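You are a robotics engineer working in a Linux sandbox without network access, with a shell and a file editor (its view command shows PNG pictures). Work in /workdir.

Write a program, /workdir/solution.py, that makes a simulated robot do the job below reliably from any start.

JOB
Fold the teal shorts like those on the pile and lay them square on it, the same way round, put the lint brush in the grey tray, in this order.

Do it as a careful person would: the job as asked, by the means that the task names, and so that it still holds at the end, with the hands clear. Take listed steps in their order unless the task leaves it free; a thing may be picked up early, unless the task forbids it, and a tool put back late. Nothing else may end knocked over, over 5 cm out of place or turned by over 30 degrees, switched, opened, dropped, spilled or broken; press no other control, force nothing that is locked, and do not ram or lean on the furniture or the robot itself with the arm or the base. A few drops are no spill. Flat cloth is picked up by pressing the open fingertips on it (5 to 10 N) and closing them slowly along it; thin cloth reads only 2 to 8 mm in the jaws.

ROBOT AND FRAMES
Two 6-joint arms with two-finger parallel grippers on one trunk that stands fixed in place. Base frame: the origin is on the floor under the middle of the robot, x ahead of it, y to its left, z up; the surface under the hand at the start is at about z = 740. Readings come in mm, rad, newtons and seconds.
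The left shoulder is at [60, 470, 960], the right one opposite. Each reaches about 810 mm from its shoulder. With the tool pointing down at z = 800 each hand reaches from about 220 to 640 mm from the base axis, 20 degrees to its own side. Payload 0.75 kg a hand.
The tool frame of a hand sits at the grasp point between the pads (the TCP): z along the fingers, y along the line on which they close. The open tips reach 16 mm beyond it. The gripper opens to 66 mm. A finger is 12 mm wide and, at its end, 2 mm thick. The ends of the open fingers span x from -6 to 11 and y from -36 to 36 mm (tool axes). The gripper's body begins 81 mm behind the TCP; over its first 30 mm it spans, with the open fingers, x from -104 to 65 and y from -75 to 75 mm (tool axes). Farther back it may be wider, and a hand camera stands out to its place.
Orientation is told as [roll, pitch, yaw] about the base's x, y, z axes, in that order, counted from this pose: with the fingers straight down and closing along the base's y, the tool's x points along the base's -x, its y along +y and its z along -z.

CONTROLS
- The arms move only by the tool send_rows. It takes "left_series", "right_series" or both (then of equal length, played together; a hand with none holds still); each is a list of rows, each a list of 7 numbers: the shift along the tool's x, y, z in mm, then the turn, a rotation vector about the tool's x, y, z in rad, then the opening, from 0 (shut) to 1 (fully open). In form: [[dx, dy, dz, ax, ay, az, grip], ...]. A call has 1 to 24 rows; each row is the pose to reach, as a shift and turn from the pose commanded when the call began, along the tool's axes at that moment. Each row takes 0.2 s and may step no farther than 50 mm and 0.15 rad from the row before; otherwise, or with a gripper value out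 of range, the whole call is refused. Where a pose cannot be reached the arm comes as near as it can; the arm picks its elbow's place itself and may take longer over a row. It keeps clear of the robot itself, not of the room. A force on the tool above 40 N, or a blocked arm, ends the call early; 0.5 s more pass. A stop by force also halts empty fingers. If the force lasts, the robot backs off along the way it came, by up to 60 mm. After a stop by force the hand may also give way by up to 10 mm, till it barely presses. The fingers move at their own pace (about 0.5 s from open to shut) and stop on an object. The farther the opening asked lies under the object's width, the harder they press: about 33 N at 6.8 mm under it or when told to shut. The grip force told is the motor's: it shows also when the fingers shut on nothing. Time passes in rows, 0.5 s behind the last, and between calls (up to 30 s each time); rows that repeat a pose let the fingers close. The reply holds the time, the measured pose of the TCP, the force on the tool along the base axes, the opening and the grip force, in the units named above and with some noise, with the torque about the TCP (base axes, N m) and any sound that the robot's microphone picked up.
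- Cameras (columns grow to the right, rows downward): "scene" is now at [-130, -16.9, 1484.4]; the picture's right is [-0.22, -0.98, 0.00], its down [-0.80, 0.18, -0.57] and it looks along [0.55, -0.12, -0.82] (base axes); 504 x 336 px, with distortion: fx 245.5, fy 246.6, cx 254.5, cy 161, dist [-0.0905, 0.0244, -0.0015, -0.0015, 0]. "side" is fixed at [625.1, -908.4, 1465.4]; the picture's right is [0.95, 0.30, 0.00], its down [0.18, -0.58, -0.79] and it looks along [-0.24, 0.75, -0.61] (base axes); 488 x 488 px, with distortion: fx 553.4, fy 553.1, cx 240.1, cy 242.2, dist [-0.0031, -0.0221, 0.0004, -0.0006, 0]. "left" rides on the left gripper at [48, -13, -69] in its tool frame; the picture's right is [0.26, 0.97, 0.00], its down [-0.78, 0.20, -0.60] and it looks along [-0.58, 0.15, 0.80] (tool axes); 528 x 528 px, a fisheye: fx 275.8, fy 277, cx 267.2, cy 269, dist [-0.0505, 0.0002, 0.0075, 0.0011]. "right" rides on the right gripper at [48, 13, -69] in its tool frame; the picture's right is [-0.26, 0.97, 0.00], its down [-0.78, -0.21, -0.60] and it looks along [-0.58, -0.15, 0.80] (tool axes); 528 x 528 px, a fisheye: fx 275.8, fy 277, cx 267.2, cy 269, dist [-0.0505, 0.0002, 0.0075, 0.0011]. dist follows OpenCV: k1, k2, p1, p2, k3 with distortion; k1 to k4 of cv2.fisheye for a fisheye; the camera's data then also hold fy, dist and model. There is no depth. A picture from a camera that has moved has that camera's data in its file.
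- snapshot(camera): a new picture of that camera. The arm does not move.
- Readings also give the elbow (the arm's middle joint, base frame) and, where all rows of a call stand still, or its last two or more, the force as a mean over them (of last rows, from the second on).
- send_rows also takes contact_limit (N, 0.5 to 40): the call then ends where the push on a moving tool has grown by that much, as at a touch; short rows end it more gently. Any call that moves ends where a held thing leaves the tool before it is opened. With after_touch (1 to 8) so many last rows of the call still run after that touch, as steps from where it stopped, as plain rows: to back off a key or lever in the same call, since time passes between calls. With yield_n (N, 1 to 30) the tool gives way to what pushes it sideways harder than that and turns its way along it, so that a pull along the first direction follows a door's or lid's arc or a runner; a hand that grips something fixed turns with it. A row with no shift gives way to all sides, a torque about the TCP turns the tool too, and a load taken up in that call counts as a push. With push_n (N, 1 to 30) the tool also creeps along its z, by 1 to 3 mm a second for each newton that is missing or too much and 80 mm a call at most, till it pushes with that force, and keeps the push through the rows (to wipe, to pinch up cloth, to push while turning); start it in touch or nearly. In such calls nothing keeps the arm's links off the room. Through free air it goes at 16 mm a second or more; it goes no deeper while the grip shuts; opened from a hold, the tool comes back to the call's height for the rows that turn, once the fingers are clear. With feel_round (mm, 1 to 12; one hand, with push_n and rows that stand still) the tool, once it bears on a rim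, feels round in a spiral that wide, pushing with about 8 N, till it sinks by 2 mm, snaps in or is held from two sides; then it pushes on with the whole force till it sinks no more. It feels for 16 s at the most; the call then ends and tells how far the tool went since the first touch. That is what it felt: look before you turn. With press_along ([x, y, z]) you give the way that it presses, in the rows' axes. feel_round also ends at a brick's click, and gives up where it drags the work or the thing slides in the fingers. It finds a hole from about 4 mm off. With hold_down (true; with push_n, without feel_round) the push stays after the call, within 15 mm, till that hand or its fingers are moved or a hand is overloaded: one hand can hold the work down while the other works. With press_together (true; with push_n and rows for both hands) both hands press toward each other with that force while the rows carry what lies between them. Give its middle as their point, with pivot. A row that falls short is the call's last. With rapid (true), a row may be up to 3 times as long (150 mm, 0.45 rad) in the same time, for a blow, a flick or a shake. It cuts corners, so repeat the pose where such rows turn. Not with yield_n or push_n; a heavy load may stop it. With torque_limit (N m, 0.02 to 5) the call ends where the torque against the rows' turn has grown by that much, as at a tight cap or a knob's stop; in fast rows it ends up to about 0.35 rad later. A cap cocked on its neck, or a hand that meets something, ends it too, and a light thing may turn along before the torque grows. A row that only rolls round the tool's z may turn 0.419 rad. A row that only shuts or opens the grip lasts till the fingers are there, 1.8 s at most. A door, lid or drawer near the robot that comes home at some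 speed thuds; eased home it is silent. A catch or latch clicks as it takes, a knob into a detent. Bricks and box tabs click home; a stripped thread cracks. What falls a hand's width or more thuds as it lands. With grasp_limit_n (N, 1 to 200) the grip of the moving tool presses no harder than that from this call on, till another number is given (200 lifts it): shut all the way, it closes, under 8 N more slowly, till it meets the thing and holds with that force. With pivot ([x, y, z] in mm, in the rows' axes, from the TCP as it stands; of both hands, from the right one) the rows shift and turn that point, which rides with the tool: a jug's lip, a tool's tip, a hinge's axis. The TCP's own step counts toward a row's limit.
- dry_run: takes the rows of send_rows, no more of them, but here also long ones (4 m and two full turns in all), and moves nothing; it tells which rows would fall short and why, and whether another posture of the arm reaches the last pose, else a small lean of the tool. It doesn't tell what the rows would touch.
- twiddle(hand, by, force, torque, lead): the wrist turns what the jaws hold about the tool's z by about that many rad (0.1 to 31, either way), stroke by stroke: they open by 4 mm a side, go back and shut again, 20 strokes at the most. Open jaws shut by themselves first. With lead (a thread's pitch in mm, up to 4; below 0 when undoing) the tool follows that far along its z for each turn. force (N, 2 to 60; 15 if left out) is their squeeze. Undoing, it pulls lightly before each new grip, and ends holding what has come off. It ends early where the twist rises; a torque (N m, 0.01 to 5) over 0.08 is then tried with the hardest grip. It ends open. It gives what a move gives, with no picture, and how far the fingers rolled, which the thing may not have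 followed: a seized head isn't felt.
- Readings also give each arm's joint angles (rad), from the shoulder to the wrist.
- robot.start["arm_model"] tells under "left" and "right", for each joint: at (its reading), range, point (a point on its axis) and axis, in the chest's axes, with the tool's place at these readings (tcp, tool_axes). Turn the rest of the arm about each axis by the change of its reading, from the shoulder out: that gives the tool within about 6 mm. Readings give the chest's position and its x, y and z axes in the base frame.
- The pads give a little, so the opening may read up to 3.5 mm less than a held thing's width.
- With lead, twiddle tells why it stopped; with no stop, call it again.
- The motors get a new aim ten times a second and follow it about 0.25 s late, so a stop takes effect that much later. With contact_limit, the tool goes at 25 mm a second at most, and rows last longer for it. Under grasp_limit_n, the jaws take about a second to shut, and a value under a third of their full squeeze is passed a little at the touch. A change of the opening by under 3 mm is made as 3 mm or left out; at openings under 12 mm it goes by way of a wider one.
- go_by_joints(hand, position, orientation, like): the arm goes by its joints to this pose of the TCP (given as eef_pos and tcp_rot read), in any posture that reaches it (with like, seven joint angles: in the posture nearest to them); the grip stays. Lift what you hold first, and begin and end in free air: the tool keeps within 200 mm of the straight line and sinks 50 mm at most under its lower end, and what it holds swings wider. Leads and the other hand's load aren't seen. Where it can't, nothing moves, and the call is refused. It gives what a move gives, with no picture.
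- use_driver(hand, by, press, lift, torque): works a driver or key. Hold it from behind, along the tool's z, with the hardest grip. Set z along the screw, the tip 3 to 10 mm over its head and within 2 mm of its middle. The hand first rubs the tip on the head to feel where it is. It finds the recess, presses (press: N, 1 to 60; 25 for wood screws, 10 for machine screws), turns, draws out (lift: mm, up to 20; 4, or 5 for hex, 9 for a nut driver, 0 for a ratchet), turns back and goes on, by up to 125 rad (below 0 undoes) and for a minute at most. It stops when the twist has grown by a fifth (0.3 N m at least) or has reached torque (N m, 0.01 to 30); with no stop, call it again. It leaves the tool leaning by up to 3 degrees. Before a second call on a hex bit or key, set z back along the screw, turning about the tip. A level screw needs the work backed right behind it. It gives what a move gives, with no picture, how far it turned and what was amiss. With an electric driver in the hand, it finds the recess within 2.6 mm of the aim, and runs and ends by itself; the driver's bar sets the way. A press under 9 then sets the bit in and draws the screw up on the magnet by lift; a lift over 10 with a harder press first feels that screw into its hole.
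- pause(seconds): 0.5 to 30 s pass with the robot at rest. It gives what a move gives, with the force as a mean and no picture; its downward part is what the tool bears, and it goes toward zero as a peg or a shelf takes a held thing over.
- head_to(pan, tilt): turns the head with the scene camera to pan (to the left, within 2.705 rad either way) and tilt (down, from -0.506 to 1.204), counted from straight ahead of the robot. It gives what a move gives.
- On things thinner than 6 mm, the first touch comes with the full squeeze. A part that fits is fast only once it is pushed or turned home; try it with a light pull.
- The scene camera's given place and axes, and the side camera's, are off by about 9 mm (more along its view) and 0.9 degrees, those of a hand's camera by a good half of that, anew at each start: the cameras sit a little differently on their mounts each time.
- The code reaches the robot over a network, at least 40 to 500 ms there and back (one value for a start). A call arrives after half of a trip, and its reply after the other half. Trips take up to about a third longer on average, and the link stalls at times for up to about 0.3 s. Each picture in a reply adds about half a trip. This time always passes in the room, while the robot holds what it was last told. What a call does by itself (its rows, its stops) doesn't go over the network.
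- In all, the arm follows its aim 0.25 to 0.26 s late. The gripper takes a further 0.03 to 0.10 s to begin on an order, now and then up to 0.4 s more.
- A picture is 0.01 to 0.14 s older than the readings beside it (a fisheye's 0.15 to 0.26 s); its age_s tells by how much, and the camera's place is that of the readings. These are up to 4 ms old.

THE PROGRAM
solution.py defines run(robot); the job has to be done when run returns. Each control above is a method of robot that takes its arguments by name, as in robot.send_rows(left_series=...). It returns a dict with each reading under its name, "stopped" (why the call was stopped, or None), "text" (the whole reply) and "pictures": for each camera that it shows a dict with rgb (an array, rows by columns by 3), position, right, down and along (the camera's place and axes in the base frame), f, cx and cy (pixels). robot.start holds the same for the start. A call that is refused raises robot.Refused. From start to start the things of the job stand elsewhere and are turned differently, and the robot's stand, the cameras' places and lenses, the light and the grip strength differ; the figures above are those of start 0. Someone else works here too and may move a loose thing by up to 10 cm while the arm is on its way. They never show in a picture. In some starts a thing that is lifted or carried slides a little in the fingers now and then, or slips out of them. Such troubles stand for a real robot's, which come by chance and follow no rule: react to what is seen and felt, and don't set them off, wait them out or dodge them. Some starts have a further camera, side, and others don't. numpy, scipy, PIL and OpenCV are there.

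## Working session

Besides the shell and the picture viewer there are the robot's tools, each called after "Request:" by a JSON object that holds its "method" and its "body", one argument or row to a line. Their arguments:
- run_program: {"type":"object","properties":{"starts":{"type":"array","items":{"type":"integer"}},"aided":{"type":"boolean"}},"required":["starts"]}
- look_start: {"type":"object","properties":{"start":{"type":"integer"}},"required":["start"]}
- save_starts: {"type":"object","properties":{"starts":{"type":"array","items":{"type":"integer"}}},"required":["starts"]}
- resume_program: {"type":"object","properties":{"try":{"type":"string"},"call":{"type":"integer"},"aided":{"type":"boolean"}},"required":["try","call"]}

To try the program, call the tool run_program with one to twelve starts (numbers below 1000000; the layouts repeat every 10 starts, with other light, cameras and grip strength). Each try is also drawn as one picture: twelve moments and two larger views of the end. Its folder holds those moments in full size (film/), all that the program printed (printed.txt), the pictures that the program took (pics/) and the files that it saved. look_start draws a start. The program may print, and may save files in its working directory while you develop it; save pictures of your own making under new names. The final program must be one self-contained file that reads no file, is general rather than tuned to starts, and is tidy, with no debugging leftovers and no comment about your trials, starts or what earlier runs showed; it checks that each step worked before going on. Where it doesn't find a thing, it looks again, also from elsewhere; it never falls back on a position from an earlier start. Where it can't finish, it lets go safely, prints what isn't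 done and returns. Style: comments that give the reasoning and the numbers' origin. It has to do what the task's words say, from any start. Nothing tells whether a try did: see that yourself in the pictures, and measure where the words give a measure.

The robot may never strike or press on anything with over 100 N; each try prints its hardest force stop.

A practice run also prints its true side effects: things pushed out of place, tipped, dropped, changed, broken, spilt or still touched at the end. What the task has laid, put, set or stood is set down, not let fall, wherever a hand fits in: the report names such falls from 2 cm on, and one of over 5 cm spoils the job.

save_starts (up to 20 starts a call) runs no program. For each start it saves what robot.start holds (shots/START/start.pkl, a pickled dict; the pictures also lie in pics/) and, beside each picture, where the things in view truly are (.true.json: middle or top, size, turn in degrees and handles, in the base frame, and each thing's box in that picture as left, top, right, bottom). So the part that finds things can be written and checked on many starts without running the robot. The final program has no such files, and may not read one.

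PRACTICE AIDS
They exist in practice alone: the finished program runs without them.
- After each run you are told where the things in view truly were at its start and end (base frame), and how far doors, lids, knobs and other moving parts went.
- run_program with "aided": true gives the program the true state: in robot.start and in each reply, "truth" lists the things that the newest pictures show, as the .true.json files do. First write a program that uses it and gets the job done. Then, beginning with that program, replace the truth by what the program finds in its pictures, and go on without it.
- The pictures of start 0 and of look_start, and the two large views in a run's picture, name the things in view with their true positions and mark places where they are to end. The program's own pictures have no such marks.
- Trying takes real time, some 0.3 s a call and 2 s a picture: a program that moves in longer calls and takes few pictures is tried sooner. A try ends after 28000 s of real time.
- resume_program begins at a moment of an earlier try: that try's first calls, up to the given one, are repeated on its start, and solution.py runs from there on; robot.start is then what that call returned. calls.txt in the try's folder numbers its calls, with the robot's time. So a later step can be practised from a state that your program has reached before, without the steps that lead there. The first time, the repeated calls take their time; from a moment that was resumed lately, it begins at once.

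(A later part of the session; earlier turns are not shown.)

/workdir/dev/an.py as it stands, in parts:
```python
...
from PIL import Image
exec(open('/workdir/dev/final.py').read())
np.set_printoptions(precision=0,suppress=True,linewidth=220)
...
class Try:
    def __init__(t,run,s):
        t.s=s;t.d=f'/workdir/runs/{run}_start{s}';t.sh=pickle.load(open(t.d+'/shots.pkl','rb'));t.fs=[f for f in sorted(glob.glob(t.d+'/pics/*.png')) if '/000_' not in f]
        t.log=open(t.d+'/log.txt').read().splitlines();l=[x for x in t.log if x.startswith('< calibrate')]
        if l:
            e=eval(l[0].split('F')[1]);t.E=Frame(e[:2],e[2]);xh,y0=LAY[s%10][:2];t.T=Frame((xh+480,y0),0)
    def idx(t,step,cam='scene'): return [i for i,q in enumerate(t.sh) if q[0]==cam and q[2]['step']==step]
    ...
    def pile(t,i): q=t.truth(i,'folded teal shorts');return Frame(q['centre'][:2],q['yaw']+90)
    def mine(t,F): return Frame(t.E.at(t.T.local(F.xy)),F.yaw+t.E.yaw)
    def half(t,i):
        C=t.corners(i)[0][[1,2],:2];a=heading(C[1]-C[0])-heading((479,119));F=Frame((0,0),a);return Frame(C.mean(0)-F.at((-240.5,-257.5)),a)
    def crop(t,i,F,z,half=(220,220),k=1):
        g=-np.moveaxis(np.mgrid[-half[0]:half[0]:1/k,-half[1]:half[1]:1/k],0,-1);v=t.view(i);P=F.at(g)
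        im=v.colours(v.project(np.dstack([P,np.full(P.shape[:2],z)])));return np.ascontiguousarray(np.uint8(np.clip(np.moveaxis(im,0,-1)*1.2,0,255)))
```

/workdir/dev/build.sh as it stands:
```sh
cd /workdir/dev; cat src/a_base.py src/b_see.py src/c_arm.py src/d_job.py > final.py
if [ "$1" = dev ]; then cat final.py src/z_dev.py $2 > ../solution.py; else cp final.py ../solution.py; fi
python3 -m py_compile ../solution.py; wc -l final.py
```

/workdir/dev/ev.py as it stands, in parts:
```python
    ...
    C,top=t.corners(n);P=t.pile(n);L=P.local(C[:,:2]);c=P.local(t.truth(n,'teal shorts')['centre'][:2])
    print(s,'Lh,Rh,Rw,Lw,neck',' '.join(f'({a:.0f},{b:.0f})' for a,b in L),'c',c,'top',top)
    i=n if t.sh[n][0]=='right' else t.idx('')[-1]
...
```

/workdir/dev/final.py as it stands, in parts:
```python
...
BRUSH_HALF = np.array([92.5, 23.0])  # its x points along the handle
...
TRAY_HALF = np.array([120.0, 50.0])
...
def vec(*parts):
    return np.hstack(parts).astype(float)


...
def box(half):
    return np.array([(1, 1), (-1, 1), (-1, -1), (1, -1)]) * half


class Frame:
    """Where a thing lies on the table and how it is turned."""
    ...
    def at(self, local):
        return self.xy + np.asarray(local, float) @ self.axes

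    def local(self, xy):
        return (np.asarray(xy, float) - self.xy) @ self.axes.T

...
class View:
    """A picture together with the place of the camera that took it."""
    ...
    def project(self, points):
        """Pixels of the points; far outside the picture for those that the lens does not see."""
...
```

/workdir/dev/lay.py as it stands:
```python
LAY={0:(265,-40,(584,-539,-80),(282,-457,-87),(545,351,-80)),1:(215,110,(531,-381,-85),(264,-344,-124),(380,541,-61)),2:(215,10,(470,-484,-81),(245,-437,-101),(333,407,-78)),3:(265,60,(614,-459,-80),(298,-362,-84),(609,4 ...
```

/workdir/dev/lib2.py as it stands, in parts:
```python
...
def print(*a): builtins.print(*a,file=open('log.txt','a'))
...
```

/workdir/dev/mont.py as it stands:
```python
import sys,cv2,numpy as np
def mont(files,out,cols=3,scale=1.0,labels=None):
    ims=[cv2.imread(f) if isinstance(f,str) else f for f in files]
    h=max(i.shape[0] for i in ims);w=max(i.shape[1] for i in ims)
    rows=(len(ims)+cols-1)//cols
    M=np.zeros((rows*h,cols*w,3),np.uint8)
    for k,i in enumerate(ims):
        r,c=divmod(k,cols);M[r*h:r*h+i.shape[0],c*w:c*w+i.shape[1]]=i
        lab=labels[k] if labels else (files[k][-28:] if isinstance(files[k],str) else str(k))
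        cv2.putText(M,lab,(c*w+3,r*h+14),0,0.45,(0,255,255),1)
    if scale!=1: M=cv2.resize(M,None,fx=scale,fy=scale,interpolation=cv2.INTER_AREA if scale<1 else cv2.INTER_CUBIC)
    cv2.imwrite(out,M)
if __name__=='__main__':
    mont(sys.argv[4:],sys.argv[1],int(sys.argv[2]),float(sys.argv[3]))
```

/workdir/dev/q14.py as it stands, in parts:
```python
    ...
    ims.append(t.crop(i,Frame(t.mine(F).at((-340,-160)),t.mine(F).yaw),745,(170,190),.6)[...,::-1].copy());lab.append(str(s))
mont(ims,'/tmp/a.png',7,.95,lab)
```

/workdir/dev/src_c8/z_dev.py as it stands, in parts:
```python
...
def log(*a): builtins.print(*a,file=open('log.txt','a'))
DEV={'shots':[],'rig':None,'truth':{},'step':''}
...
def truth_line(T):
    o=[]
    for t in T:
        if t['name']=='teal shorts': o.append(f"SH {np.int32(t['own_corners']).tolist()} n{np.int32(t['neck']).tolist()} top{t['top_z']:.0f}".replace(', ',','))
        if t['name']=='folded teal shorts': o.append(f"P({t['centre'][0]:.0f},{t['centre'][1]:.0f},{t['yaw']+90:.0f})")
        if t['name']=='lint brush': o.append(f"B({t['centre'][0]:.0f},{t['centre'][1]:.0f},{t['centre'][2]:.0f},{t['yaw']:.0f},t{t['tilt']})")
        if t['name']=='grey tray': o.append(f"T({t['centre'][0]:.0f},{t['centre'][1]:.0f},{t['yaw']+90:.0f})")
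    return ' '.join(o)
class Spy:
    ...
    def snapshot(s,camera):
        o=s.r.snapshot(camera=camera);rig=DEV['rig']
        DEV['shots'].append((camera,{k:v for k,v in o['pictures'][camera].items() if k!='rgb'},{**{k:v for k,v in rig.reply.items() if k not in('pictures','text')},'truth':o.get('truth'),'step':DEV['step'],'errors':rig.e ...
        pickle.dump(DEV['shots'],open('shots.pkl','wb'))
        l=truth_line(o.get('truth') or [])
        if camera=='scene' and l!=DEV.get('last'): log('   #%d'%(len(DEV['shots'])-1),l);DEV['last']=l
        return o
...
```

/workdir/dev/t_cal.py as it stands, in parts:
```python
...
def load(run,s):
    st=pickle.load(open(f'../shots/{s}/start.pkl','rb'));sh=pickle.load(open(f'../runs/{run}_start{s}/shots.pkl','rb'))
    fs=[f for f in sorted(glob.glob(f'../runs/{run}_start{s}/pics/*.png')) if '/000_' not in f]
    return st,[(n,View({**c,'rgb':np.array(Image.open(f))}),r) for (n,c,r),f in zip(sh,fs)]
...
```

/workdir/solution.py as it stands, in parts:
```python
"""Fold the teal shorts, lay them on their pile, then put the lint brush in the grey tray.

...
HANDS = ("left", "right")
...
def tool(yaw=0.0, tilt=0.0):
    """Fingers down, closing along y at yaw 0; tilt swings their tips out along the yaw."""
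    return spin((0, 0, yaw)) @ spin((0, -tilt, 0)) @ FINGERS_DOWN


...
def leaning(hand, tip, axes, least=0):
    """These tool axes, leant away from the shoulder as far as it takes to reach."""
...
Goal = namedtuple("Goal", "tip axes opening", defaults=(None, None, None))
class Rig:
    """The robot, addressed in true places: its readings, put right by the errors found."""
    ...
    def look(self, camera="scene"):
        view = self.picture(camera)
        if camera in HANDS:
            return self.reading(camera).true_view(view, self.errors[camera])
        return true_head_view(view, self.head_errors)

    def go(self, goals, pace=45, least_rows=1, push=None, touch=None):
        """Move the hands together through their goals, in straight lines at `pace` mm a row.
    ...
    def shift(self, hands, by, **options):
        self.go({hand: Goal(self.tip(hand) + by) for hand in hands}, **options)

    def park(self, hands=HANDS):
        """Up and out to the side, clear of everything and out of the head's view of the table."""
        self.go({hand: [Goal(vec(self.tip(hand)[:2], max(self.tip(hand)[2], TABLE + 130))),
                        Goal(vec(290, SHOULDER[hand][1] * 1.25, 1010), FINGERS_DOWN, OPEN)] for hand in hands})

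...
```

```bash
cd /workdir/dev; cat ../runs/034_start*/printed.txt; ls ../runs/034_start400 ../runs/034_start400/film; cat > ev2.py <<'EOF'
exec(open('/workdir/dev/final.py').read())
import sys,json,glob
from PIL import Image
from mont import mont
np.set_printoptions(precision=0,suppress=True,linewidth=200)
HOME={0:(582,-536,10),1:(531,-381,5),2:(469,-484,9),3:(612,-460,10),4:(568,-418,10),5:(638,-439,12),6:(500,-438,-5),7:(634,-400,3),8:(577,-376,-9),9:(572,-498,12)}
run=sys.argv[1];ims=[];lab=[]
for line in open(f'end{run}.txt'):
    n=[float(x) for x in line.replace(',',' ').split()];s=int(n[0]);C=np.reshape(n[1:13],(6,2));c,C=C[0],C[1:];B=Frame(n[13:15],n[15]);T=Frame(n[16:18],n[18]+90)
    ins=(TRAY_HALF-np.abs(T.local(B.at(box(BRUSH_HALF)))).max(0))
    d=f'/workdir/runs/{run}_start{s}';f=sorted(glob.glob(d+'/pics/*_scene.png'))[-1];j=json.load(open(f[:-3]+'json'))
    v=View({**j,'rgb':np.array(Image.open(f))})
    if len(n)>19:
        P=Frame(n[19:21],n[21]+90);L=P.local(C);h=HOME[s%10]
        print(s,'Lh,Rh,Rw,Lw,neck',' '.join(f'({a:.0f},{b:.0f})' for a,b in L),'c',P.local(c),'near %.0f'%(-(471-L[2,0]-L[1,0])/2),'| pile off',P.xy-h[:2],round(P.yaw-h[2]),'| brush room',ins)
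    else: print(s,'pile hidden; waist',C[3]-C[2],'| brush room',ins)
    im=np.array(Image.open(f))[...,:3];u=v.project(vec(c,770)).astype(int);x0,y0=min(u[0]-60,504-120),u[1]-50
    ims.append(cv2.resize(im[y0:y0+100,x0:x0+120,::-1],None,fx=3,fy=3,interpolation=cv2.INTER_CUBIC));lab.append(str(s))
mont(ims,'/tmp/a.png',4,1,lab)
EOF
cat > end034.txt <<'EOF'
400 545,-518 615,-679 650,-675 717,-539 706,-540 674,-354 552,347,-171 545,351,-80 574,-536,-80
401 507,-350 582,-507 620,-496 673,-374 665,-380 634,-191 385,537,-150 380,540,-61 530,-368,-80
402 444,-481 479,-644 552,-634 622,-495 611,-500 573,-314 337,413,-168 333,407,-78 485,-492,-77
403 569,-438 635,-583 690,-577 738,-446 734,-462 691,-272 616,457,-146 609,457,-57 599,-454,-77
404 530,-396 608,-549 654,-539 698,-408 690,-423 650,-233 479,530,-180 467,529,-90 555,-417,-78
405 597,-431 664,-599 717,-580 768,-443 763,-438 715,-256 567,506,-149 559,508,-60
406 464,-416 500,-578 529,-595 631,-451 620,-469 616,-274 543,488,-157 540,490,-68 488,-435,-90
407 594,-375 638,-547 697,-538 764,-405 747,-418 734,-225 446,553,165 441,556,-104
408 553,-328 575,-505 627,-497 713,-384 695,-401 713,-208 417,524,155 408,530,-116
409 535,-473 609,-609 657,-617 707,-488 694,-486 652,-303 390,447,179 377,450,-90 557,-492,-77
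410 553,-515 628,-678 665,-664 723,-539 713,-543 683,-355 553,348,-173 544,355,-82 576,-537,-80
412 443,-472 511,-629 546,-629 613,-484 604,-504 571,-311 338,407,-168 333,407,-78 475,-487,-78
EOF
python3 ev2.py 034
```

```text
../runs/034_start400:
calls.txt
film
film.png
pics
printed.txt
solution.py

../runs/034_start400/film:
00_0s.png
01_33s.png
02_72s.png
03_96s.png
04_114s.png
05_172s.png
06_216s.png
07_268s.png
08_284s.png
09_317s.png
10_363s.png
11_365s.png
400 Lh,Rh,Rw,Lw,neck (16,-148) (51,-150) (140,-28) (129,-27) (130,162) c [-25.  23.] near -140 | pile off [-8.  0.] 0 | brush room [21. 20.]
401 Lh,Rh,Rw,Lw,neck (27,-146) (66,-142) (140,-31) (131,-35) (133,156) c [-20.  22.] near -132 | pile off [-1. 13.] 5 | brush room [24. 20.]
402 Lh,Rh,Rw,Lw,neck (-40,-147) (33,-153) (133,-34) (121,-36) (126,154) c [-37.  20.] near -152 | pile off [16. -8.] 4 | brush room [22. 22.]
403 Lh,Rh,Rw,Lw,neck (6,-134) (61,-140) (137,-23) (130,-38) (131,157) c [-26.  22.] near -136 | pile off [-13.   6.] 3 | brush room [21. 22.]
404 Lh,Rh,Rw,Lw,neck (24,-140) (71,-140) (142,-21) (131,-34) (131,160) c [-20.  26.] near -129 | pile off [-13.   1.] 2 | brush room [16. 26.]
405 pile hidden; waist [-5.  5.] | brush room [21. 20.]
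406 Lh,Rh,Rw,Lw,neck (12,-143) (41,-160) (143,-16) (132,-34) (128,161) c [-24.  19.] near -144 | pile off [-12.   3.] 5 | brush room [25. 22.]
407 pile hidden; waist [-17. -13.] | brush room [22. 24.]
408 pile hidden; waist [-18. -17.] | brush room [16. 24.]
409 Lh,Rh,Rw,Lw,neck (24,-126) (69,-144) (147,-30) (135,-25) (135,163) c [-17.  23.] near -127 | pile off [-15.   6.] 1 | brush room [14. 22.]
410 Lh,Rh,Rw,Lw,neck (27,-148) (66,-141) (144,-27) (134,-30) (137,161) c [-19.  26.] near -130 | pile off [-6. -1.] 0 | brush room [19. 17.]
412 Lh,Rh,Rw,Lw,neck (6,-146) (40,-154) (136,-26) (123,-43) (130,152) c [-28.  21.] near -148 | pile off [ 6. -3.] 3 | brush room [23. 26.]
```

View /tmp/a.png

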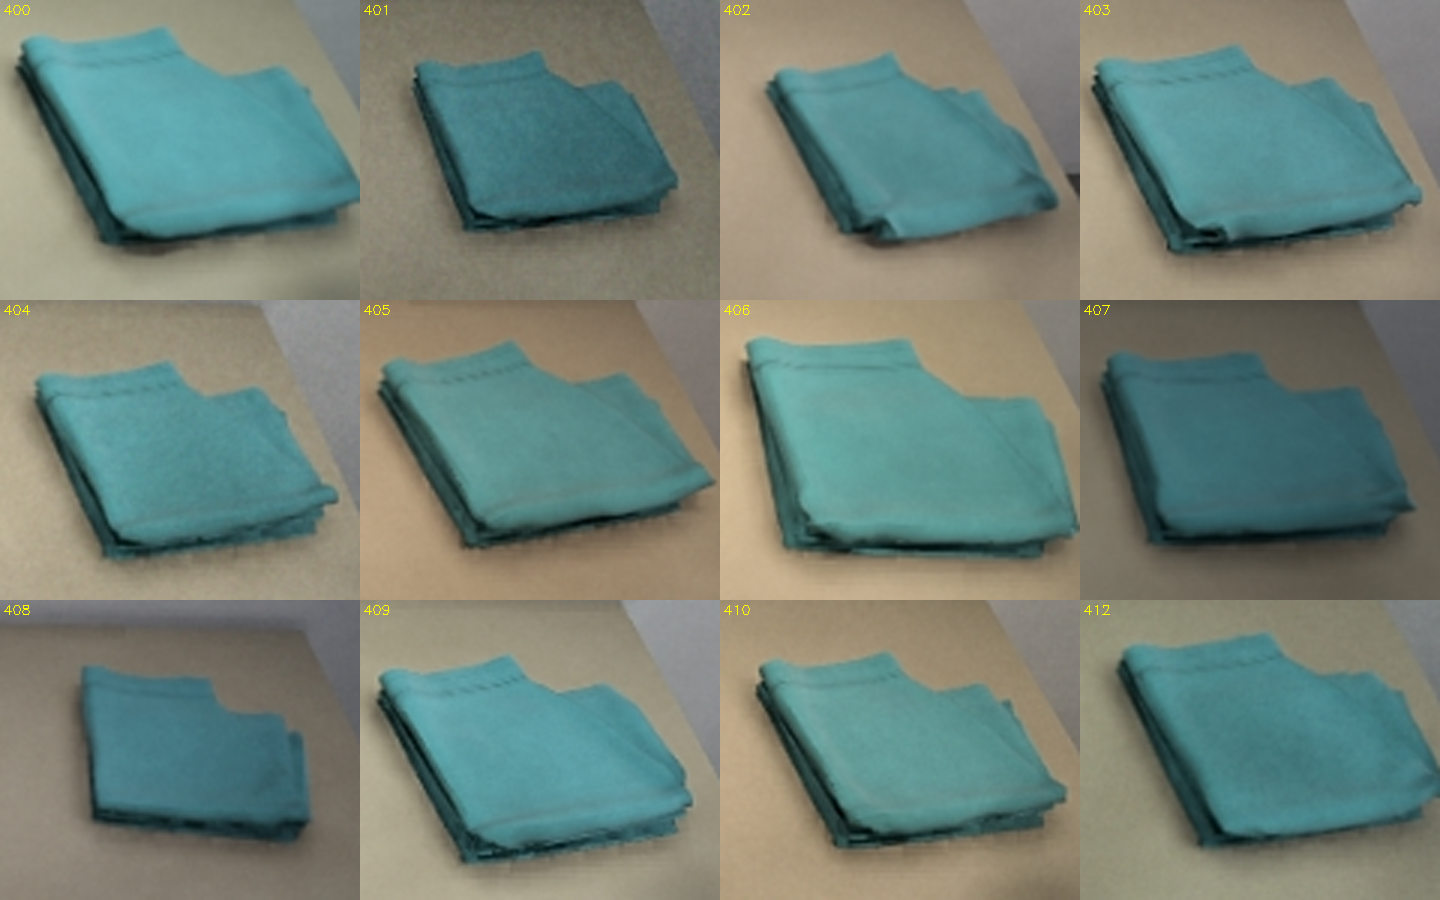

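```bash
cd /workdir/dev; for r in 033_start322 033_start332 033_start324; do echo == $r; sed -n '/> take_crease/,/< lay_on_pile/p' ../runs/$r/log.txt | cut -c1-150 | grep -v "^< fi[nt]_[sf]"| tail -n +9; done
```

```text
== 033_start322
      [211.7] l 1  [425.2 274.1 800.9] e [ 2.9  0.3 -4.6] F [ 8.2 -3.8 -1.9] w 65.5 0.1 
      [211.7] r 1  [414.7  50.4 789.1] e [ -0.6  -2.8 -16.4] F [ 4.8  5.3 -4.2] w 65.9 0.0 
      [212.8] l 1  [424.9 271.9 771.9] e [ 2.7 -1.9  8.4] F [ 1.5 -0.7  2.5] w 65.5 0.0 
      [212.8] r 1  [421.4  57.4 785.2] e [ 6.   4.1 21.7] F [2.1 2.  3.6] w 65.9 0.1 
      [215.0] l 2 T [422.8 273.4 754.1] e [ 0.5 -0.4 -1.4] F [ 1.2 -0.1  3.6] w 65.5 0.1 
      [215.0] r 2 T [414.6  52.9 753.4] e [-0.7 -0.3 -2.1] F [-4.4 -5.4  2.5] w 65.9 0.1 
      [217.3] l 6 T [422.  273.1 744.5] e [-0.7 -0.3  1. ] F [-4.4  2.2  6. ] w 65.5 0.5 
      [217.3] r 6 T [414.5  53.2 744.8] e [-0.1  0.3  1.3] F [-7.1 -7.4  5.2] w 62.9 0.1 
      [219.0] l 4 P [423.1 272.1 743.1] e [ 1.1 -1.  -1.4] F [-3.6  1.8  9.9] w 63.3 0.1 
      [219.0] r 4 P [415.2  54.3 744.4] e [ 0.7  1.1 -0.3] F [-3.1 -4.5  6.7] w 63.3 0.2 
      [220.7] l 4 P [423.3 272.  743. ] e [ 0.1 -0.1 -0.1] F [-0.9  0.4  8.8] w 63.3 0.1 
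      [220.7] r 4 P [415.2  54.3 744.2] e [-0.   0.1 -0.2] F [-7.6 -9.7  9.7] w 63.3 0.0 
FELT {'left': 0.0, 'right': -3.9}
      [226.6] l 1  [423.  272.  742.8] e [-0.2 -0.  -0.2] F [-1.  -0.3  8.7] w 8.5 7.2 
      [226.6] r 1  [413.9  57.7 745. ] e [-1.3  3.4  0.8] F [ 0.7 -0.1  7.5] w 8.5 27.8 
      [228.9] l 1  [423.  271.6 743.1] e [ 0.  -0.4  0.3] F [ 2.7 -1.9  2.7] w 6.3 18.9 
      [230.1] l 1  [423.  271.6 743.2] e [-0.  -0.   0.1] F [ 2.  -1.7  1. ] w 6.3 18.7 
      [232.1] l 3  [417.3 273.2 757.5] e [ -5.7   1.6 -13.7] F [ 4.4 -3.8 -5.9] w 5.2 32.5 
      [232.1] r 3  [409.5  52.6 749.8] e [ -4.5  -5.1 -23.1] F [ 4.7  5.9 -3.8] w 8.1 27.4 
< pinch True
< take_crease None
   #34 SH [[252,-13,754],[246,-18,742],[668,97,743],[656,87,758]] n[668,280,763] top786 B(245,-437,751,-101,t0) T(333,407,12) P(422,-194,7) P(429,-197
< fit_part F(675,194,-3.0)
WAIST [0.2 1.6] -1.0
      [236.4] l 14  [ 428.9  244.  1047.7] e [-2.4  2.1 -4.3] F [ 1.2 -2.4 -5.5] w 5.2 33.0 
      [236.4] r 14  [ 422.5   23.6 1046.1] e [-5.7  2.4 -5.9] F [ 1.   2.2 -5.4] w 8.1 26.6 
      [240.9] l 18  [ 558.3  -40.7 1057.1] e [ 0.5 -1.3 10.1] F [-12.8  11.3  -6.7] w 4.8 33.2 
      [240.9] r 18  [ 595.  -257.3 1061.5] e [-0.4 -0.4 14.5] F [-13.5  -2.3  -5.7] w 8.1 26.8 
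   #35 SH [[542,-326,912],[588,-338,902],[580,-200,797],[613,-204,821]] n[623,-31,828] top1093 B(245,-437,751,-101,t0) P(429,-197,9) P(422,-194,7)
< find_pile F(430,-200,10.0)
      [245.5] l 14  [437.2 -65.4 920.9] e [  7.5  -3.8 -11.1] F [ 10.7 -14.7  -1.7] w 4.8 32.5 
      [245.5] r 14  [ 473.7 -282.1  927.5] e [ 6.4 -3.  -4.5] F [ 9.4  5.3 -1.3] w 8.1 26.7 
      [249.0] l 13  [310.1 -89.4 823.2] e [ 8.6 -5.6 21.2] F [ 2.3 -3.1  3.2] w 4.8 32.7 
      [249.0] r 13  [ 346.3 -300.8  808.4] e [7.1 0.5 6.4] F [2.  2.7 3.2] w 8.1 26.8 
      [250.7] l 3  [289.2 -87.7 789.8] e [ 0.5 -1.7  1.8] F [ 2.3 -5.4  3.1] w 4.8 32.6 
      [250.7] r 3  [ 327.3 -301.7  789.2] e [0.9 1.8 1.2] F [2.8 3.4 5.2] w 8.1 26.9 
      [251.8] l 1  [288.6 -86.9 788.1] e [-0.2 -0.9  0.1] F [ 2.1 -3.6  2.2] w 4.8 32.6 
      [251.8] r 1  [ 324.8 -302.6  787. ] e [-1.6  0.9 -1. ] F [-2.1  2.   3.3] w 8.1 27.2 
      [254.1] l 1  [288.3 -88.  788.9] e [-0.2 -1.1  0.8] F [ 0.2 -2.7  0.6] w 35.5 0.1 
      [254.1] r 1  [ 325.1 -305.6  786.1] e [ 0.3 -3.1 -0.9] F [1.  1.3 3.1] w 36.3 0.1 
      [255.7] l 4  [260.2 -85.1 834.9] e [ -3.5   7.3 -24. ] F [ 0.8 -2.1 -5.8] w 35.5 0.1 
      [255.7] r 4  [ 297.9 -311.9  851.7] e [-2.6 -1.9 -4.4] F [ 3.9  2.2 -3.7] w 36.3 0.1 
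< lay_on_pile None
== 033_start332
      [190.7] l 1  [434.1 268.9 803.3] e [ 3.3 -0.6 -2.2] F [ 4.3 -1.6 -0.6] w 63.9 0.0 
      [190.7] r 1  [425.1  44.9 788.5] e [ -2.7  -2.5 -17. ] F [12.7 15.1 -3.4] w 66.0 0.1 
      [192.0] l 1  [434.6 267.2 769.5] e [ 3.8 -2.2  6. ] F [ 2.9 -0.1  3.2] w 63.9 0.0 
      [192.0] r 1  [431.4  50.9 783.8] e [ 3.6  3.6 20.3] F [4.2 4.6 1.9] w 66.0 0.0 
      [194.0] l 2 T [429.3 269.5 754.2] e [-1.5  0.1 -1.3] F [-0.9  1.5  2.9] w 63.9 0.0 
      [194.0] r 2 T [425.8  45.3 751.7] e [-2.  -2.1 -3.8] F [ -9.2 -11.6   2.5] w 66.0 0.1 
      [195.2] l 2 T [429.1 269.3 754. ] e [-1.8 -0.1 -1.5] F [ 3.  -1.1  1.7] w 63.9 0.0 
      [195.2] r 2 T [428.3  48.1 755.5] e [ 0.5  0.8 -0. ] F [-3.8 -4.7  2.5] w 66.0 0.2 
      [197.7] l 6 T [430.3 268.9 746.1] e [ 1.2 -0.4  2.6] F [ 1.3 -1.9  3.2] w 63.9 0.0 
      [197.7] r 6 T [428.8  49.9 747.6] e [0.5 1.8 4.1] F [-4.6 -5.1  2.5] w 63.0 0.2 
      [199.3] l 4 P [432.  268.6 741.2] e [ 1.7 -0.4 -4.9] F [-0.2 -0.8 13.3] w 63.9 0.1 
      [199.3] r 4 P [430.1  51.3 745.2] e [ 1.4  1.4 -2.4] F [ -9.6 -12.1  10.7] w 63.0 0.7 
      [200.9] l 4 P [431.7 268.8 741.2] e [-0.3  0.2 -0. ] F [ 1.3 -1.3  8.8] w 63.9 0.1 
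      [200.9] r 4 P [430.2  51.5 745.2] e [0.1 0.2 0. ] F [-3.  -4.3  8.5] w 63.3 0.9 
FELT {'left': 0.0, 'right': -1.1}
      [203.3] l 1  [431.3 268.4 741.3] e [-0.4 -0.4  0.1] F [ 3.  -2.   7.7] w 8.1 17.2 
      [203.3] r 1  [430.   52.8 745.1] e [-0.3  1.3 -0.1] F [ -9.  -10.1   7.2] w 8.4 22.1 
      [204.7] l 3  [425.5 269.1 757.9] e [ -5.8   0.7 -11.4] F [ 6.  -5.9 -5.7] w 7.5 15.9 
      [204.7] r 3  [424.8  50.3 751.9] e [ -5.1  -2.6 -21.2] F [11.2 14.3 -4. ] w 8.1 21.7 
< pinch True
< take_crease None
   #34 SH [[254,-13,756],[238,-15,742],[669,105,744],[662,106,758]] n[665,296,757] top786 B(245,-437,751,-101,t0) T(333,407,12) P(410,-189,8) P(417,-1
< fit_part F(687,198,-0.4)
WAIST [1.2 2.2] -0.2
      [208.6] l 13  [ 436.1  241.1 1046.8] e [-2.3  2.4 -5.2] F [ 0.1 -2.4 -7. ] w 7.5 15.6 
      [208.6] r 13  [ 434.7   22.8 1046.1] e [-7.2  2.9 -5.9] F [ 0.7  3.5 -5. ] w 7.8 21.4 
      [212.8] l 17  [ 553.9  -34.9 1055.7] e [ 0.3 -0.4  8.7] F [-11.5  11.2  -6.2] w 7.5 15.0 
      [212.8] r 17  [ 592.7 -249.2 1055.1] e [-2.6  0.2  8.1] F [ 0.1  2.1 -0.9] w 7.8 21.2 
   #35 SH [[540,-306,899],[577,-316,877],[588,-176,799],[611,-190,823]] n[581,-7,820] top1086 B(245,-437,751,-101,t0) P(417,-192,11) P(410,-189,8)
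< find_pile F(429,-197,11.2)
      [217.2] l 14  [432.4 -64.9 922.2] e [ 6.4 -5.7 -9.8] F [ 10.2 -15.8  -1.8] w 7.2 15.5 
      [217.2] r 14  [ 474.1 -279.3  930.7] e [ 6.5 -5.2 -1.3] F [ 8.4  6.8 -0.6] w 7.8 21.3 
      [220.6] l 13  [307.7 -88.  822.7] e [ 9.3 -4.  20.7] F [ 1.5 -4.3  3.1] w 7.2 14.7 
      [220.6] r 13  [ 346.9 -298.3  809. ] e [6.9 0.6 7. ] F [2.6 3.6 2.6] w 7.8 21.1 
      [222.0] l 3  [288.8 -88.  790.7] e [ 3.2 -1.5  2.7] F [ 2.6 -3.3  3.9] w 7.2 15.3 
      [222.0] r 3  [ 327.  -299.8  788.8] e [-0.3  1.6  0.8] F [3.  2.7 3.8] w 7.8 21.0 
      [223.0] l 1  [287.2 -87.  789.3] e [ 1.6 -0.5  1.3] F [ 3.6 -4.   3.8] w 7.5 15.4 
      [223.0] r 1  [ 326.3 -299.2  787.6] e [-1.   2.1 -0.4] F [-0.7  2.2  3.2] w 7.8 21.2 
      [229.8] l 1  [288.  -88.  790.2] e [ 0.8 -1.   0.9] F [ 0.3 -1.6 -0.2] w 36.3 0.2 
      [229.8] r 1  [ 326.  -303.4  786.1] e [-0.3 -4.2 -1.6] F [0.5 1.6 2.7] w 35.7 0.3 
      [231.5] l 4  [255.2 -85.6 833.7] e [ -8.3   7.3 -26.5] F [ 0.   0.  -5.8] w 36.3 0.0 
      [231.5] r 4  [ 299.2 -308.9  849.7] e [-2.3 -0.7 -6.4] F [ 2.1  0.9 -4.4] w 35.7 0.0 
< lay_on_pile None
== 033_start324
      [156.3] l 1  [411.3 245.5 803.1] e [ 1.5 -1.  -2.4] F [ 0.3 -0.1 -0.6] w 66.0 0.0 
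      [156.3] r 1  [406.4  22.3 797.9] e [-1.4 -0.3 -7.6] F [-6.1 -7.6 -0.4] w 66.0 0.0 
      [157.4] l 1  [414.2 243.7 771.4] e [ 4.3 -2.9  7.9] F [ 0.9 -1.7  2.9] w 66.0 0.1 
      [157.4] r 1  [411.4  24.4 770.7] e [3.6 1.7 7.2] F [-3.5 -4.4  2.6] w 66.0 0.1 
      [159.5] l 2 T [410.3 246.2 753.8] e [ 0.5 -0.4 -1.7] F [1.1 0.1 1.9] w 63.0 0.5 
      [159.5] r 2 T [411.3  24.4 758.9] e [3.5 1.8 3.4] F [3.  2.1 3. ] w 66.0 0.0 
      [160.8] l 2 T [409.3 246.7 752.9] e [-0.5  0.1 -2.6] F [ 4.  -1.4 -0.1] w 63.0 0.3 
      [160.8] r 2 T [407.3  21.2 753.3] e [-0.5 -1.4 -2.2] F [-2.9 -2.4  2.3] w 66.0 0.1 
      [162.1] l 2 T [408.2 246.9 752.6] e [-1.6  0.3 -2.9] F [ 4.3 -2.5 -2.5] w 63.0 0.4 
      [162.1] r 2 T [407.   21.5 752.9] e [-0.8 -1.2 -2.6] F [1.7 1.6 2.1] w 66.0 0.1 
      [164.0] l 5 T [409.4 245.8 750.2] e [ 1.2 -1.   6.7] F [ 0.6 -0.6  3.3] w 63.0 0.0 
      [164.0] r 5 T [408.5  23.3 749.4] e [1.4 1.8 5.9] F [2.2 2.2 3.2] w 66.0 0.1 
      [165.7] l 4 P [410.7 244.8 743.4] e [ 1.3 -1.  -6.8] F [ 3.  -2.4  6.2] w 63.0 0.0 
      [165.7] r 4 P [409.   24.8 743.2] e [ 0.5  1.5 -6.1] F [-0.1 -0.6  8.7] w 63.0 0.5 
      [167.4] l 4 P [411.2 244.2 742.2] e [ 0.6 -0.6 -1.2] F [ 1.  -1.  10.1] w 62.8 0.0 
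      [167.4] r 4 P [409.   24.8 743. ] e [-0.  -0.  -0.2] F [-2.4 -3.   8.9] w 63.0 0.2 
      [169.1] l 4 P [411.1 244.3 742. ] e [-0.1  0.1 -0.2] F [ 1.5 -0.9  9.4] w 63.0 0.1 
      [169.1] r 4 P [409.   24.8 742.9] e [ 0.   0.  -0.1] F [-1.2 -3.1  9.8] w 63.0 0.3 
FELT {'left': 0.0, 'right': 0.0}
      [171.7] l 1  [411.1 244.3 742.4] e [-0.   0.   0.3] F [ 2.3 -1.7 12.2] w 7.5 21.0 
      [171.7] r 1  [407.8  28.  743. ] e [-1.2  3.2  0.1] F [0.7 3.2 9.6] w 7.8 29.8 
      [173.2] l 3  [405.2 244.8 757.7] e [ -5.9   0.5 -12.6] F [ 6.4 -5.3 -6.2] w 7.0 20.5 
      [173.2] r 3  [400.7  23.8 747.2] e [ -7.1  -4.2 -23.8] F [ 8.2 13.3 -4.7] w 7.5 28.4 
< pinch True
< take_crease None
   #31 SH [[250,-42,750],[227,-37,743],[662,84,744],[653,82,760]] n[657,270,764] top785 B(282,-419,751,-90,t0) P(435,-231,12) P(441,-234,14) T(467,529
< fit_part F(666,175,-1.3)
WAIST [2.4 7.3] -0.1
      [177.4] l 14  [ 416.8  212.6 1047.7] e [-3.9 -0.2 -4.3] F [ 0.9 -1.5 -5.9] w 7.0 18.9 
      [177.4] r 14  [ 418.2   -4.3 1044.4] e [-3.8  4.  -7.6] F [ 2.2  5.  -4.9] w 7.5 28.7 
      [181.9] l 18  [ 562.2  -70.  1059.4] e [ 1.6  5.4 12.4] F [-12.8  12.9  -4.2] w 6.2 16.8 
      [181.9] r 18  [ 604.  -289.8 1060.1] e [-8.8  0.4 13.1] F [-14.7  -1.8  -7.2] w 7.5 28.1 
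   #32 SH [[578,-345,902],[591,-342,880],[602,-231,797],[648,-232,823]] n[616,-53,813] top1084 B(282,-419,751,-90,t0) P(441,-234,14) P(435,-231,12)
< find_pile F(444,-241,14.7)
      [186.6] l 14  [ 443.7 -111.7  930.3] e [ 9.4 -5.6 -1.7] F [  5.8 -10.4  -0.3] w 6.2 16.8 
      [186.6] r 14  [ 494.7 -326.   928.1] e [ 8.2 -5.  -3.9] F [10.5  4.3 -1.4] w 7.2 28.3 
      [190.1] l 13  [ 314.7 -137.9  812.9] e [ 6.8 -1.  10.9] F [ 3.3 -1.8  3.4] w 6.0 17.2 
      [190.1] r 13  [ 362.6 -348.   807.5] e [2.4 3.7 5.5] F [ 5.4  1.9 -1.3] w 7.2 28.1 
      [191.6] l 3  [ 300.6 -139.5  790.7] e [5.3 0.5 2.7] F [ 1.7 -0.6  5.5] w 6.2 16.9 
      [191.6] r 3  [ 350.  -352.4  794.1] e [2.4 2.4 6.1] F [1.8 1.  3.9] w 7.5 28.5 
      [192.8] l 1  [ 297.9 -140.7  790.3] e [ 2.6 -0.8  2.3] F [ 2.7 -3.5  5.5] w 6.2 17.5 
      [192.8] r 1  [ 347.2 -354.   787.9] e [-0.4  0.7 -0.1] F [0.3 0.3 3.9] w 7.5 28.3 
      [199.9] l 1  [ 298.7 -140.6  790.4] e [0.8 0.1 0. ] F [ 1.  -2.   0.9] w 36.0 0.0 
      [199.9] r 1  [ 346.  -355.1  786.4] e [-1.2 -1.1 -1.5] F [-0.3  0.   1.9] w 36.5 0.1 
      [201.5] l 4  [ 258.8 -141.7  829.3] e [-15.8   5.3 -31. ] F [ 1.   0.5 -5.4] w 36.0 0.0 
      [201.5] r 4  [ 322.1 -366.   852.3] e [ 0.2 -4.6 -4.1] F [ 7.3  2.2 -3.3] w 36.5 0.1 
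< lay_on_pile None
```

```bash
cd /workdir/dev; cat > q17.py <<'EOF'
from an import *
ims=[];lab=[]
for run,s in (('033',322),('033',332),('030',302),('033',324)):
    t=Try(run,s);F=t.mine(t.half(t.idx('take_crease')[0]))
    for i in (t.idx('take_crease')[0],t.idx('lay_on_pile')[0]):
        ims.append(t.crop(i,Frame(F.at((-240,-140)),F.yaw),745,(270,270),.7)[...,::-1].copy());lab.append(f"{s} {i}")
    i=t.idx('lay_on_pile')[1];im=np.array(Image.open(t.fs[i]))[...,2::-1];ims.append(cv2.resize(im[20:200,190:370],(378,378),interpolation=cv2.INTER_CUBIC));lab.append(str(i))
    i=t.idx('lay_on_pile')[1]+1;i+=t.sh[i][0]!='scene'
    ims.append(t.crop(i,t.mine(t.pile(i)),780,(189,189),1)[...,::-1].copy());lab.append(str(i))
mont(ims,'/tmp/a.png',4,.9,lab)
EOF
python3 q17.py
```

```text
(no output)
```

View /tmp/a.png

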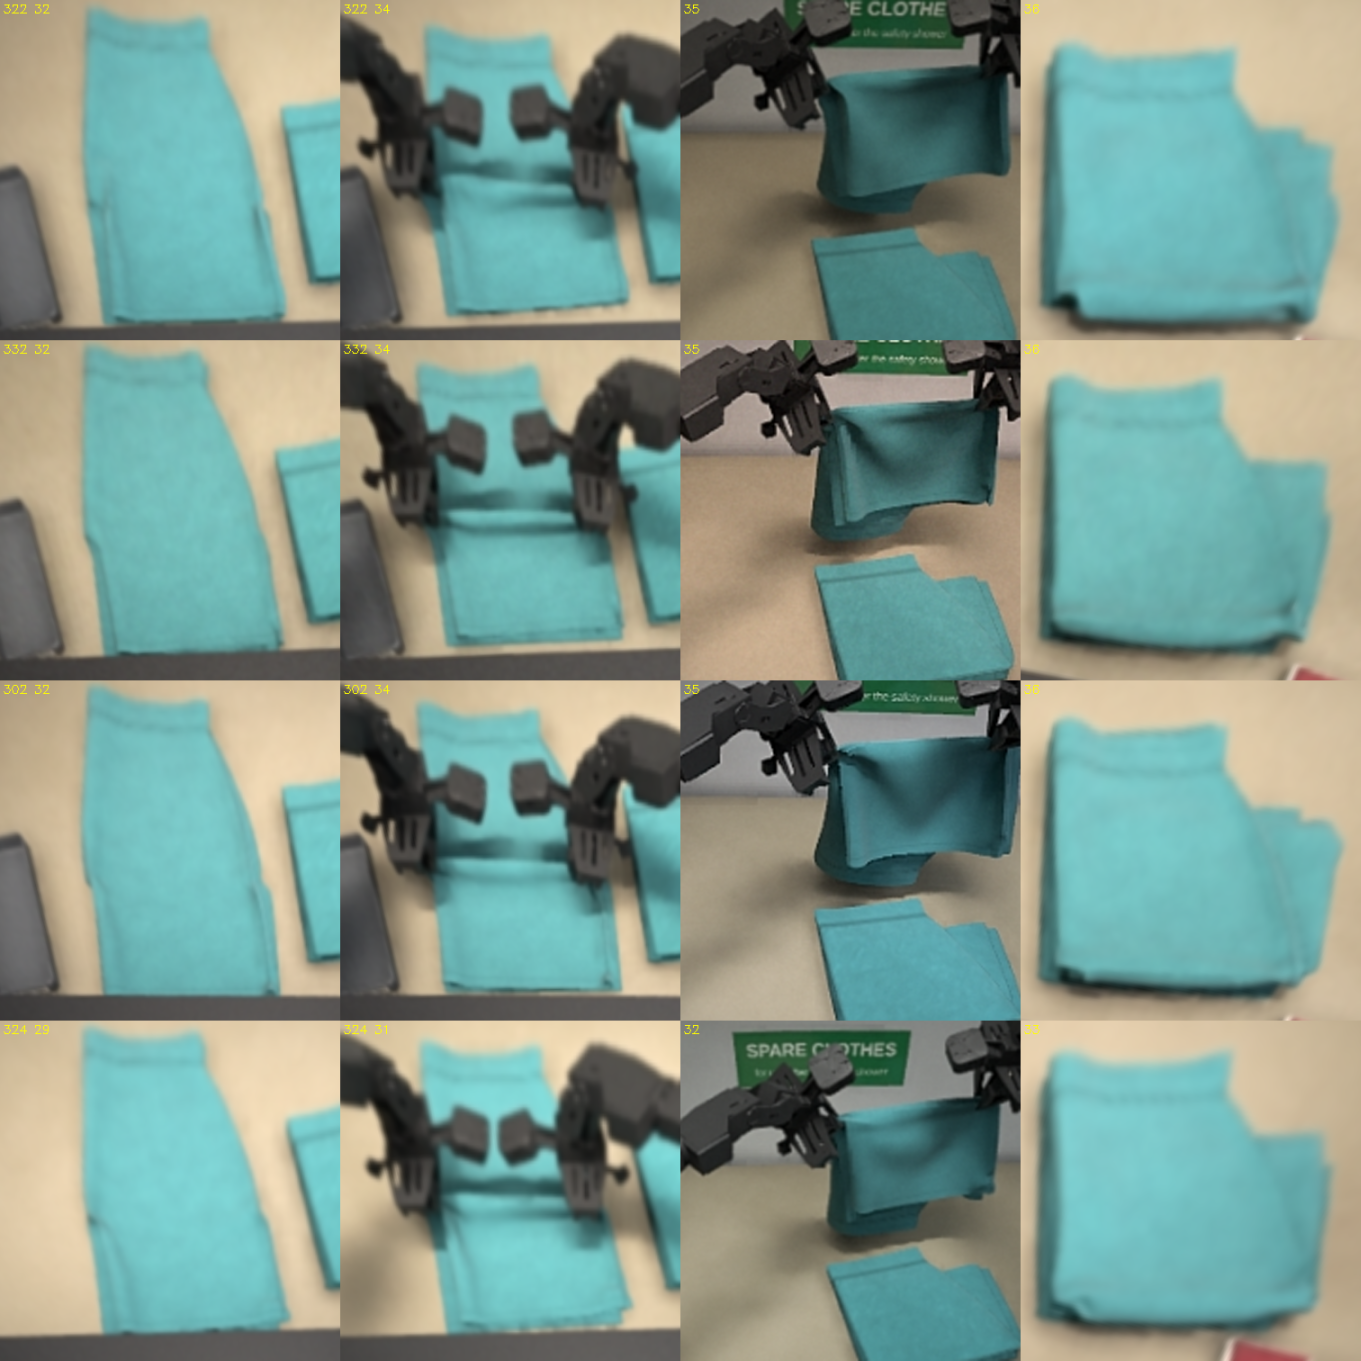

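```bash
cd /workdir/dev; cp ../solution.py /workdir/dev/clean_034.py; grep -E " (24[0-9]|25[0-9])\.[0-9] s" ../runs/033_start322/calls.txt; cat > x_rel.py <<'EOF'
def rep(rig,tag):
    o=rig.robot.r.snapshot(camera='scene');T=o['truth']
    P=[q for q in T if q['name']=='folded teal shorts'];S=[q for q in T if q['name']=='teal shorts'][0]
    if P: P=max(P,key=lambda q:q['centre'][2]);DEV['P']=Frame(P['centre'][:2],P['yaw']+90)
    P=DEV.get('P') or Frame((429,-197),9)
    C=np.array(S['own_corners']+[S['neck'],S['centre']]);log(tag,np.int32(P.local(C[:,:2])).tolist(),C[:,2],S['top_z'],'tips',P.local(rig.tip('left')[:2]),P.local(rig.tip('right')[:2]))
    return P
def run(robot):
    rig=Rig(robot);rig.opening=dict.fromkeys(HANDS,0)
    P=rep(rig,'held')
    rig.go(dict.fromkeys(HANDS, Goal(opening=36)));rep(rig,'open')
    for by in BY:
        rig.shift(HANDS, vec(vec(by[0], 0) @ P.axes, by[1]), pace=20);rep(rig,'moved')
    rig.park();rep(rig,'end')
    tip=vec(P.at((-60,0)),1000);rig.go({'right':Goal(tip,leaning('right',tip,tool(P.yaw),0))});rig.look('right');rig.park()
EOF
(cat x_rel.py; echo "BY=[(-25,70)]") > x_tmp.py; sh build.sh dev x_tmp.py
```

```text
134 240.9 s send_rows
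135 241.3 s snapshot
136 245.5 s send_rows
137 249.0 s send_rows
138 250.7 s send_rows
139 251.8 s send_rows
140 254.1 s send_rows
141 255.7 s send_rows
142 257.9 s send_rows
1198 final.py
```

Request:
{"method": "resume_program", "body": {
  "try": "033_start322",
  "call": 139,
  "aided": true
}}

```text
start 322: the program ran to its end; ended at 270 s after 11 calls; force stops 0; side effects: spare pile was pushed out of place; picture: runs/035_start322/film.png
truly, at the start (base frame, mm): teal shorts middle [453.0, 10.0, 743.0], its own corners (two of the hem, then the upper outer ends) [[215.0, 327.0, 746.0], [215.0, -307.0, 746.0], [694.0, -189.0, 747.0], [694.0, 204.0, 751.0]], the middle of its top edge [695.0, 10.0, 742.0], 100% lying open; lint brush middle [245.0, -437.0, 751.0], turned -101.0 degrees; spare tray top [333.0, 407.0, 744.0], turned -78.0 degrees; grey tray middle [333.0, 407.0, 754.0], turned -78.0 degrees
truly, at the end (base frame, mm): teal shorts middle [392.0, -188.0, 781.0], its own corners (two of the hem, then the upper outer ends) [[427.0, -355.0, 763.0], [483.0, -350.0, 776.0], [570.0, -206.0, 775.0], [556.0, -217.0, 797.0]], the middle of its top edge [529.0, -27.0, 795.0], 33% lying open; lint brush middle [245.0, -437.0, 751.0], turned -101.0 degrees; spare tray top [333.0, 407.0, 744.0], turned -78.0 degrees; grey tray middle [333.0, 407.0, 754.0], turned -78.0 degrees
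```

```bash
cd /workdir/dev; cat ../runs/035_start322/log.txt | cut -c1-220; ls ../runs/035_start322/pics; python3 - <<'EOF'
from PIL import Image
import glob
fs=sorted(glob.glob('/workdir/runs/035_start322/pics/*.png'))
ims=[Image.open(f) for f in fs]
W=Image.new('RGB',(1500,1000))
k=0
for f,im in zip(fs,ims):
    if 'scene' in f: W.paste(im.crop((220,110,370,210)).resize((750,500),Image.BICUBIC),(k%2*750,k//2*500));k+=1
W.save('/tmp/a.png')
EOF
```

```text
held [[-24, -156], [30, -159], [138, -31], [122, -39], [126, 150], [-32, 15]] [764. 776. 775. 800. 798. 782.] 819.0 tips [-122.9  135.6] [-125.9  -99.9]
      [254.6] l 1  [285.  -83.6 790.5] e [-0.5 -1.3  0.3] F [ 0.5 -2.2 -0.3] w 35.5 0.1 
      [254.6] r 1  [ 319.7 -318.5  785.8] e [ 0.4 -3.2 -0.8] F [-0.2  1.3  4. ] w 36.3 0.1 
open [[-25, -155], [30, -159], [138, -31], [123, -39], [126, 152], [-33, 15]] [763. 776. 775. 797. 795. 781.] 816.0 tips [-123.5  134.4] [-125.9 -103.1]
      [256.9] l 4  [255.6 -79.3 835.5] e [ -4.7   8.2 -25. ] F [ 0.9  0.  -6.2] w 35.5 0.1 
      [256.9] r 4  [ 293.1 -325.5  850.1] e [-1.9 -3.1 -5.7] F [ 4.   1.9 -2.6] w 36.3 0.0 
moved [[-25, -155], [30, -159], [138, -31], [123, -39], [126, 152], [-34, 14]] [763. 776. 775. 797. 795. 781.] 813.0 tips [-151.9  143.3] [-153.3 -105.9]
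      [261.8] l 17  [287.5 584.3 999.1] e [ -2.5  -3.2 -10.9] F [-5.2 -2.5 -3.4] w 63.6 0.2 
      [261.8] r 17  [ 286.6 -586.3 1008.1] e [-3.4  1.2 -1.9] F [-4.6  3.  -3.9] w 65.9 0.0 
end [[-25, -155], [30, -159], [138, -31], [123, -39], [126, 152], [-34, 14]] [763. 776. 775. 797. 795. 781.] 813.0 tips [-16.6 793.6] [-200.6 -362.3]
      [265.1] r 9  [ 372.1 -210.8  998.8] e [ 3.4 -4.4 -1.2] F [-6.5 -6.2 -2.9] w 65.9 0.0 
      [269.9] l 10  [ 288.8  587.7 1006. ] e [-1.2  0.2 -4. ] F [-0.4  0.1 -5.3] w 63.6 0.1 
      [269.9] r 10  [ 286.7 -581.4 1006. ] e [-3.3  6.1 -4. ] F [-4.6  2.5 -2.9] w 65.9 0.1 
171_scene.json
171_scene.png
173_scene.json
173_scene.png
175_scene.json
175_scene.png
177_scene.json
177_scene.png
180_right.json
180_right.png
```

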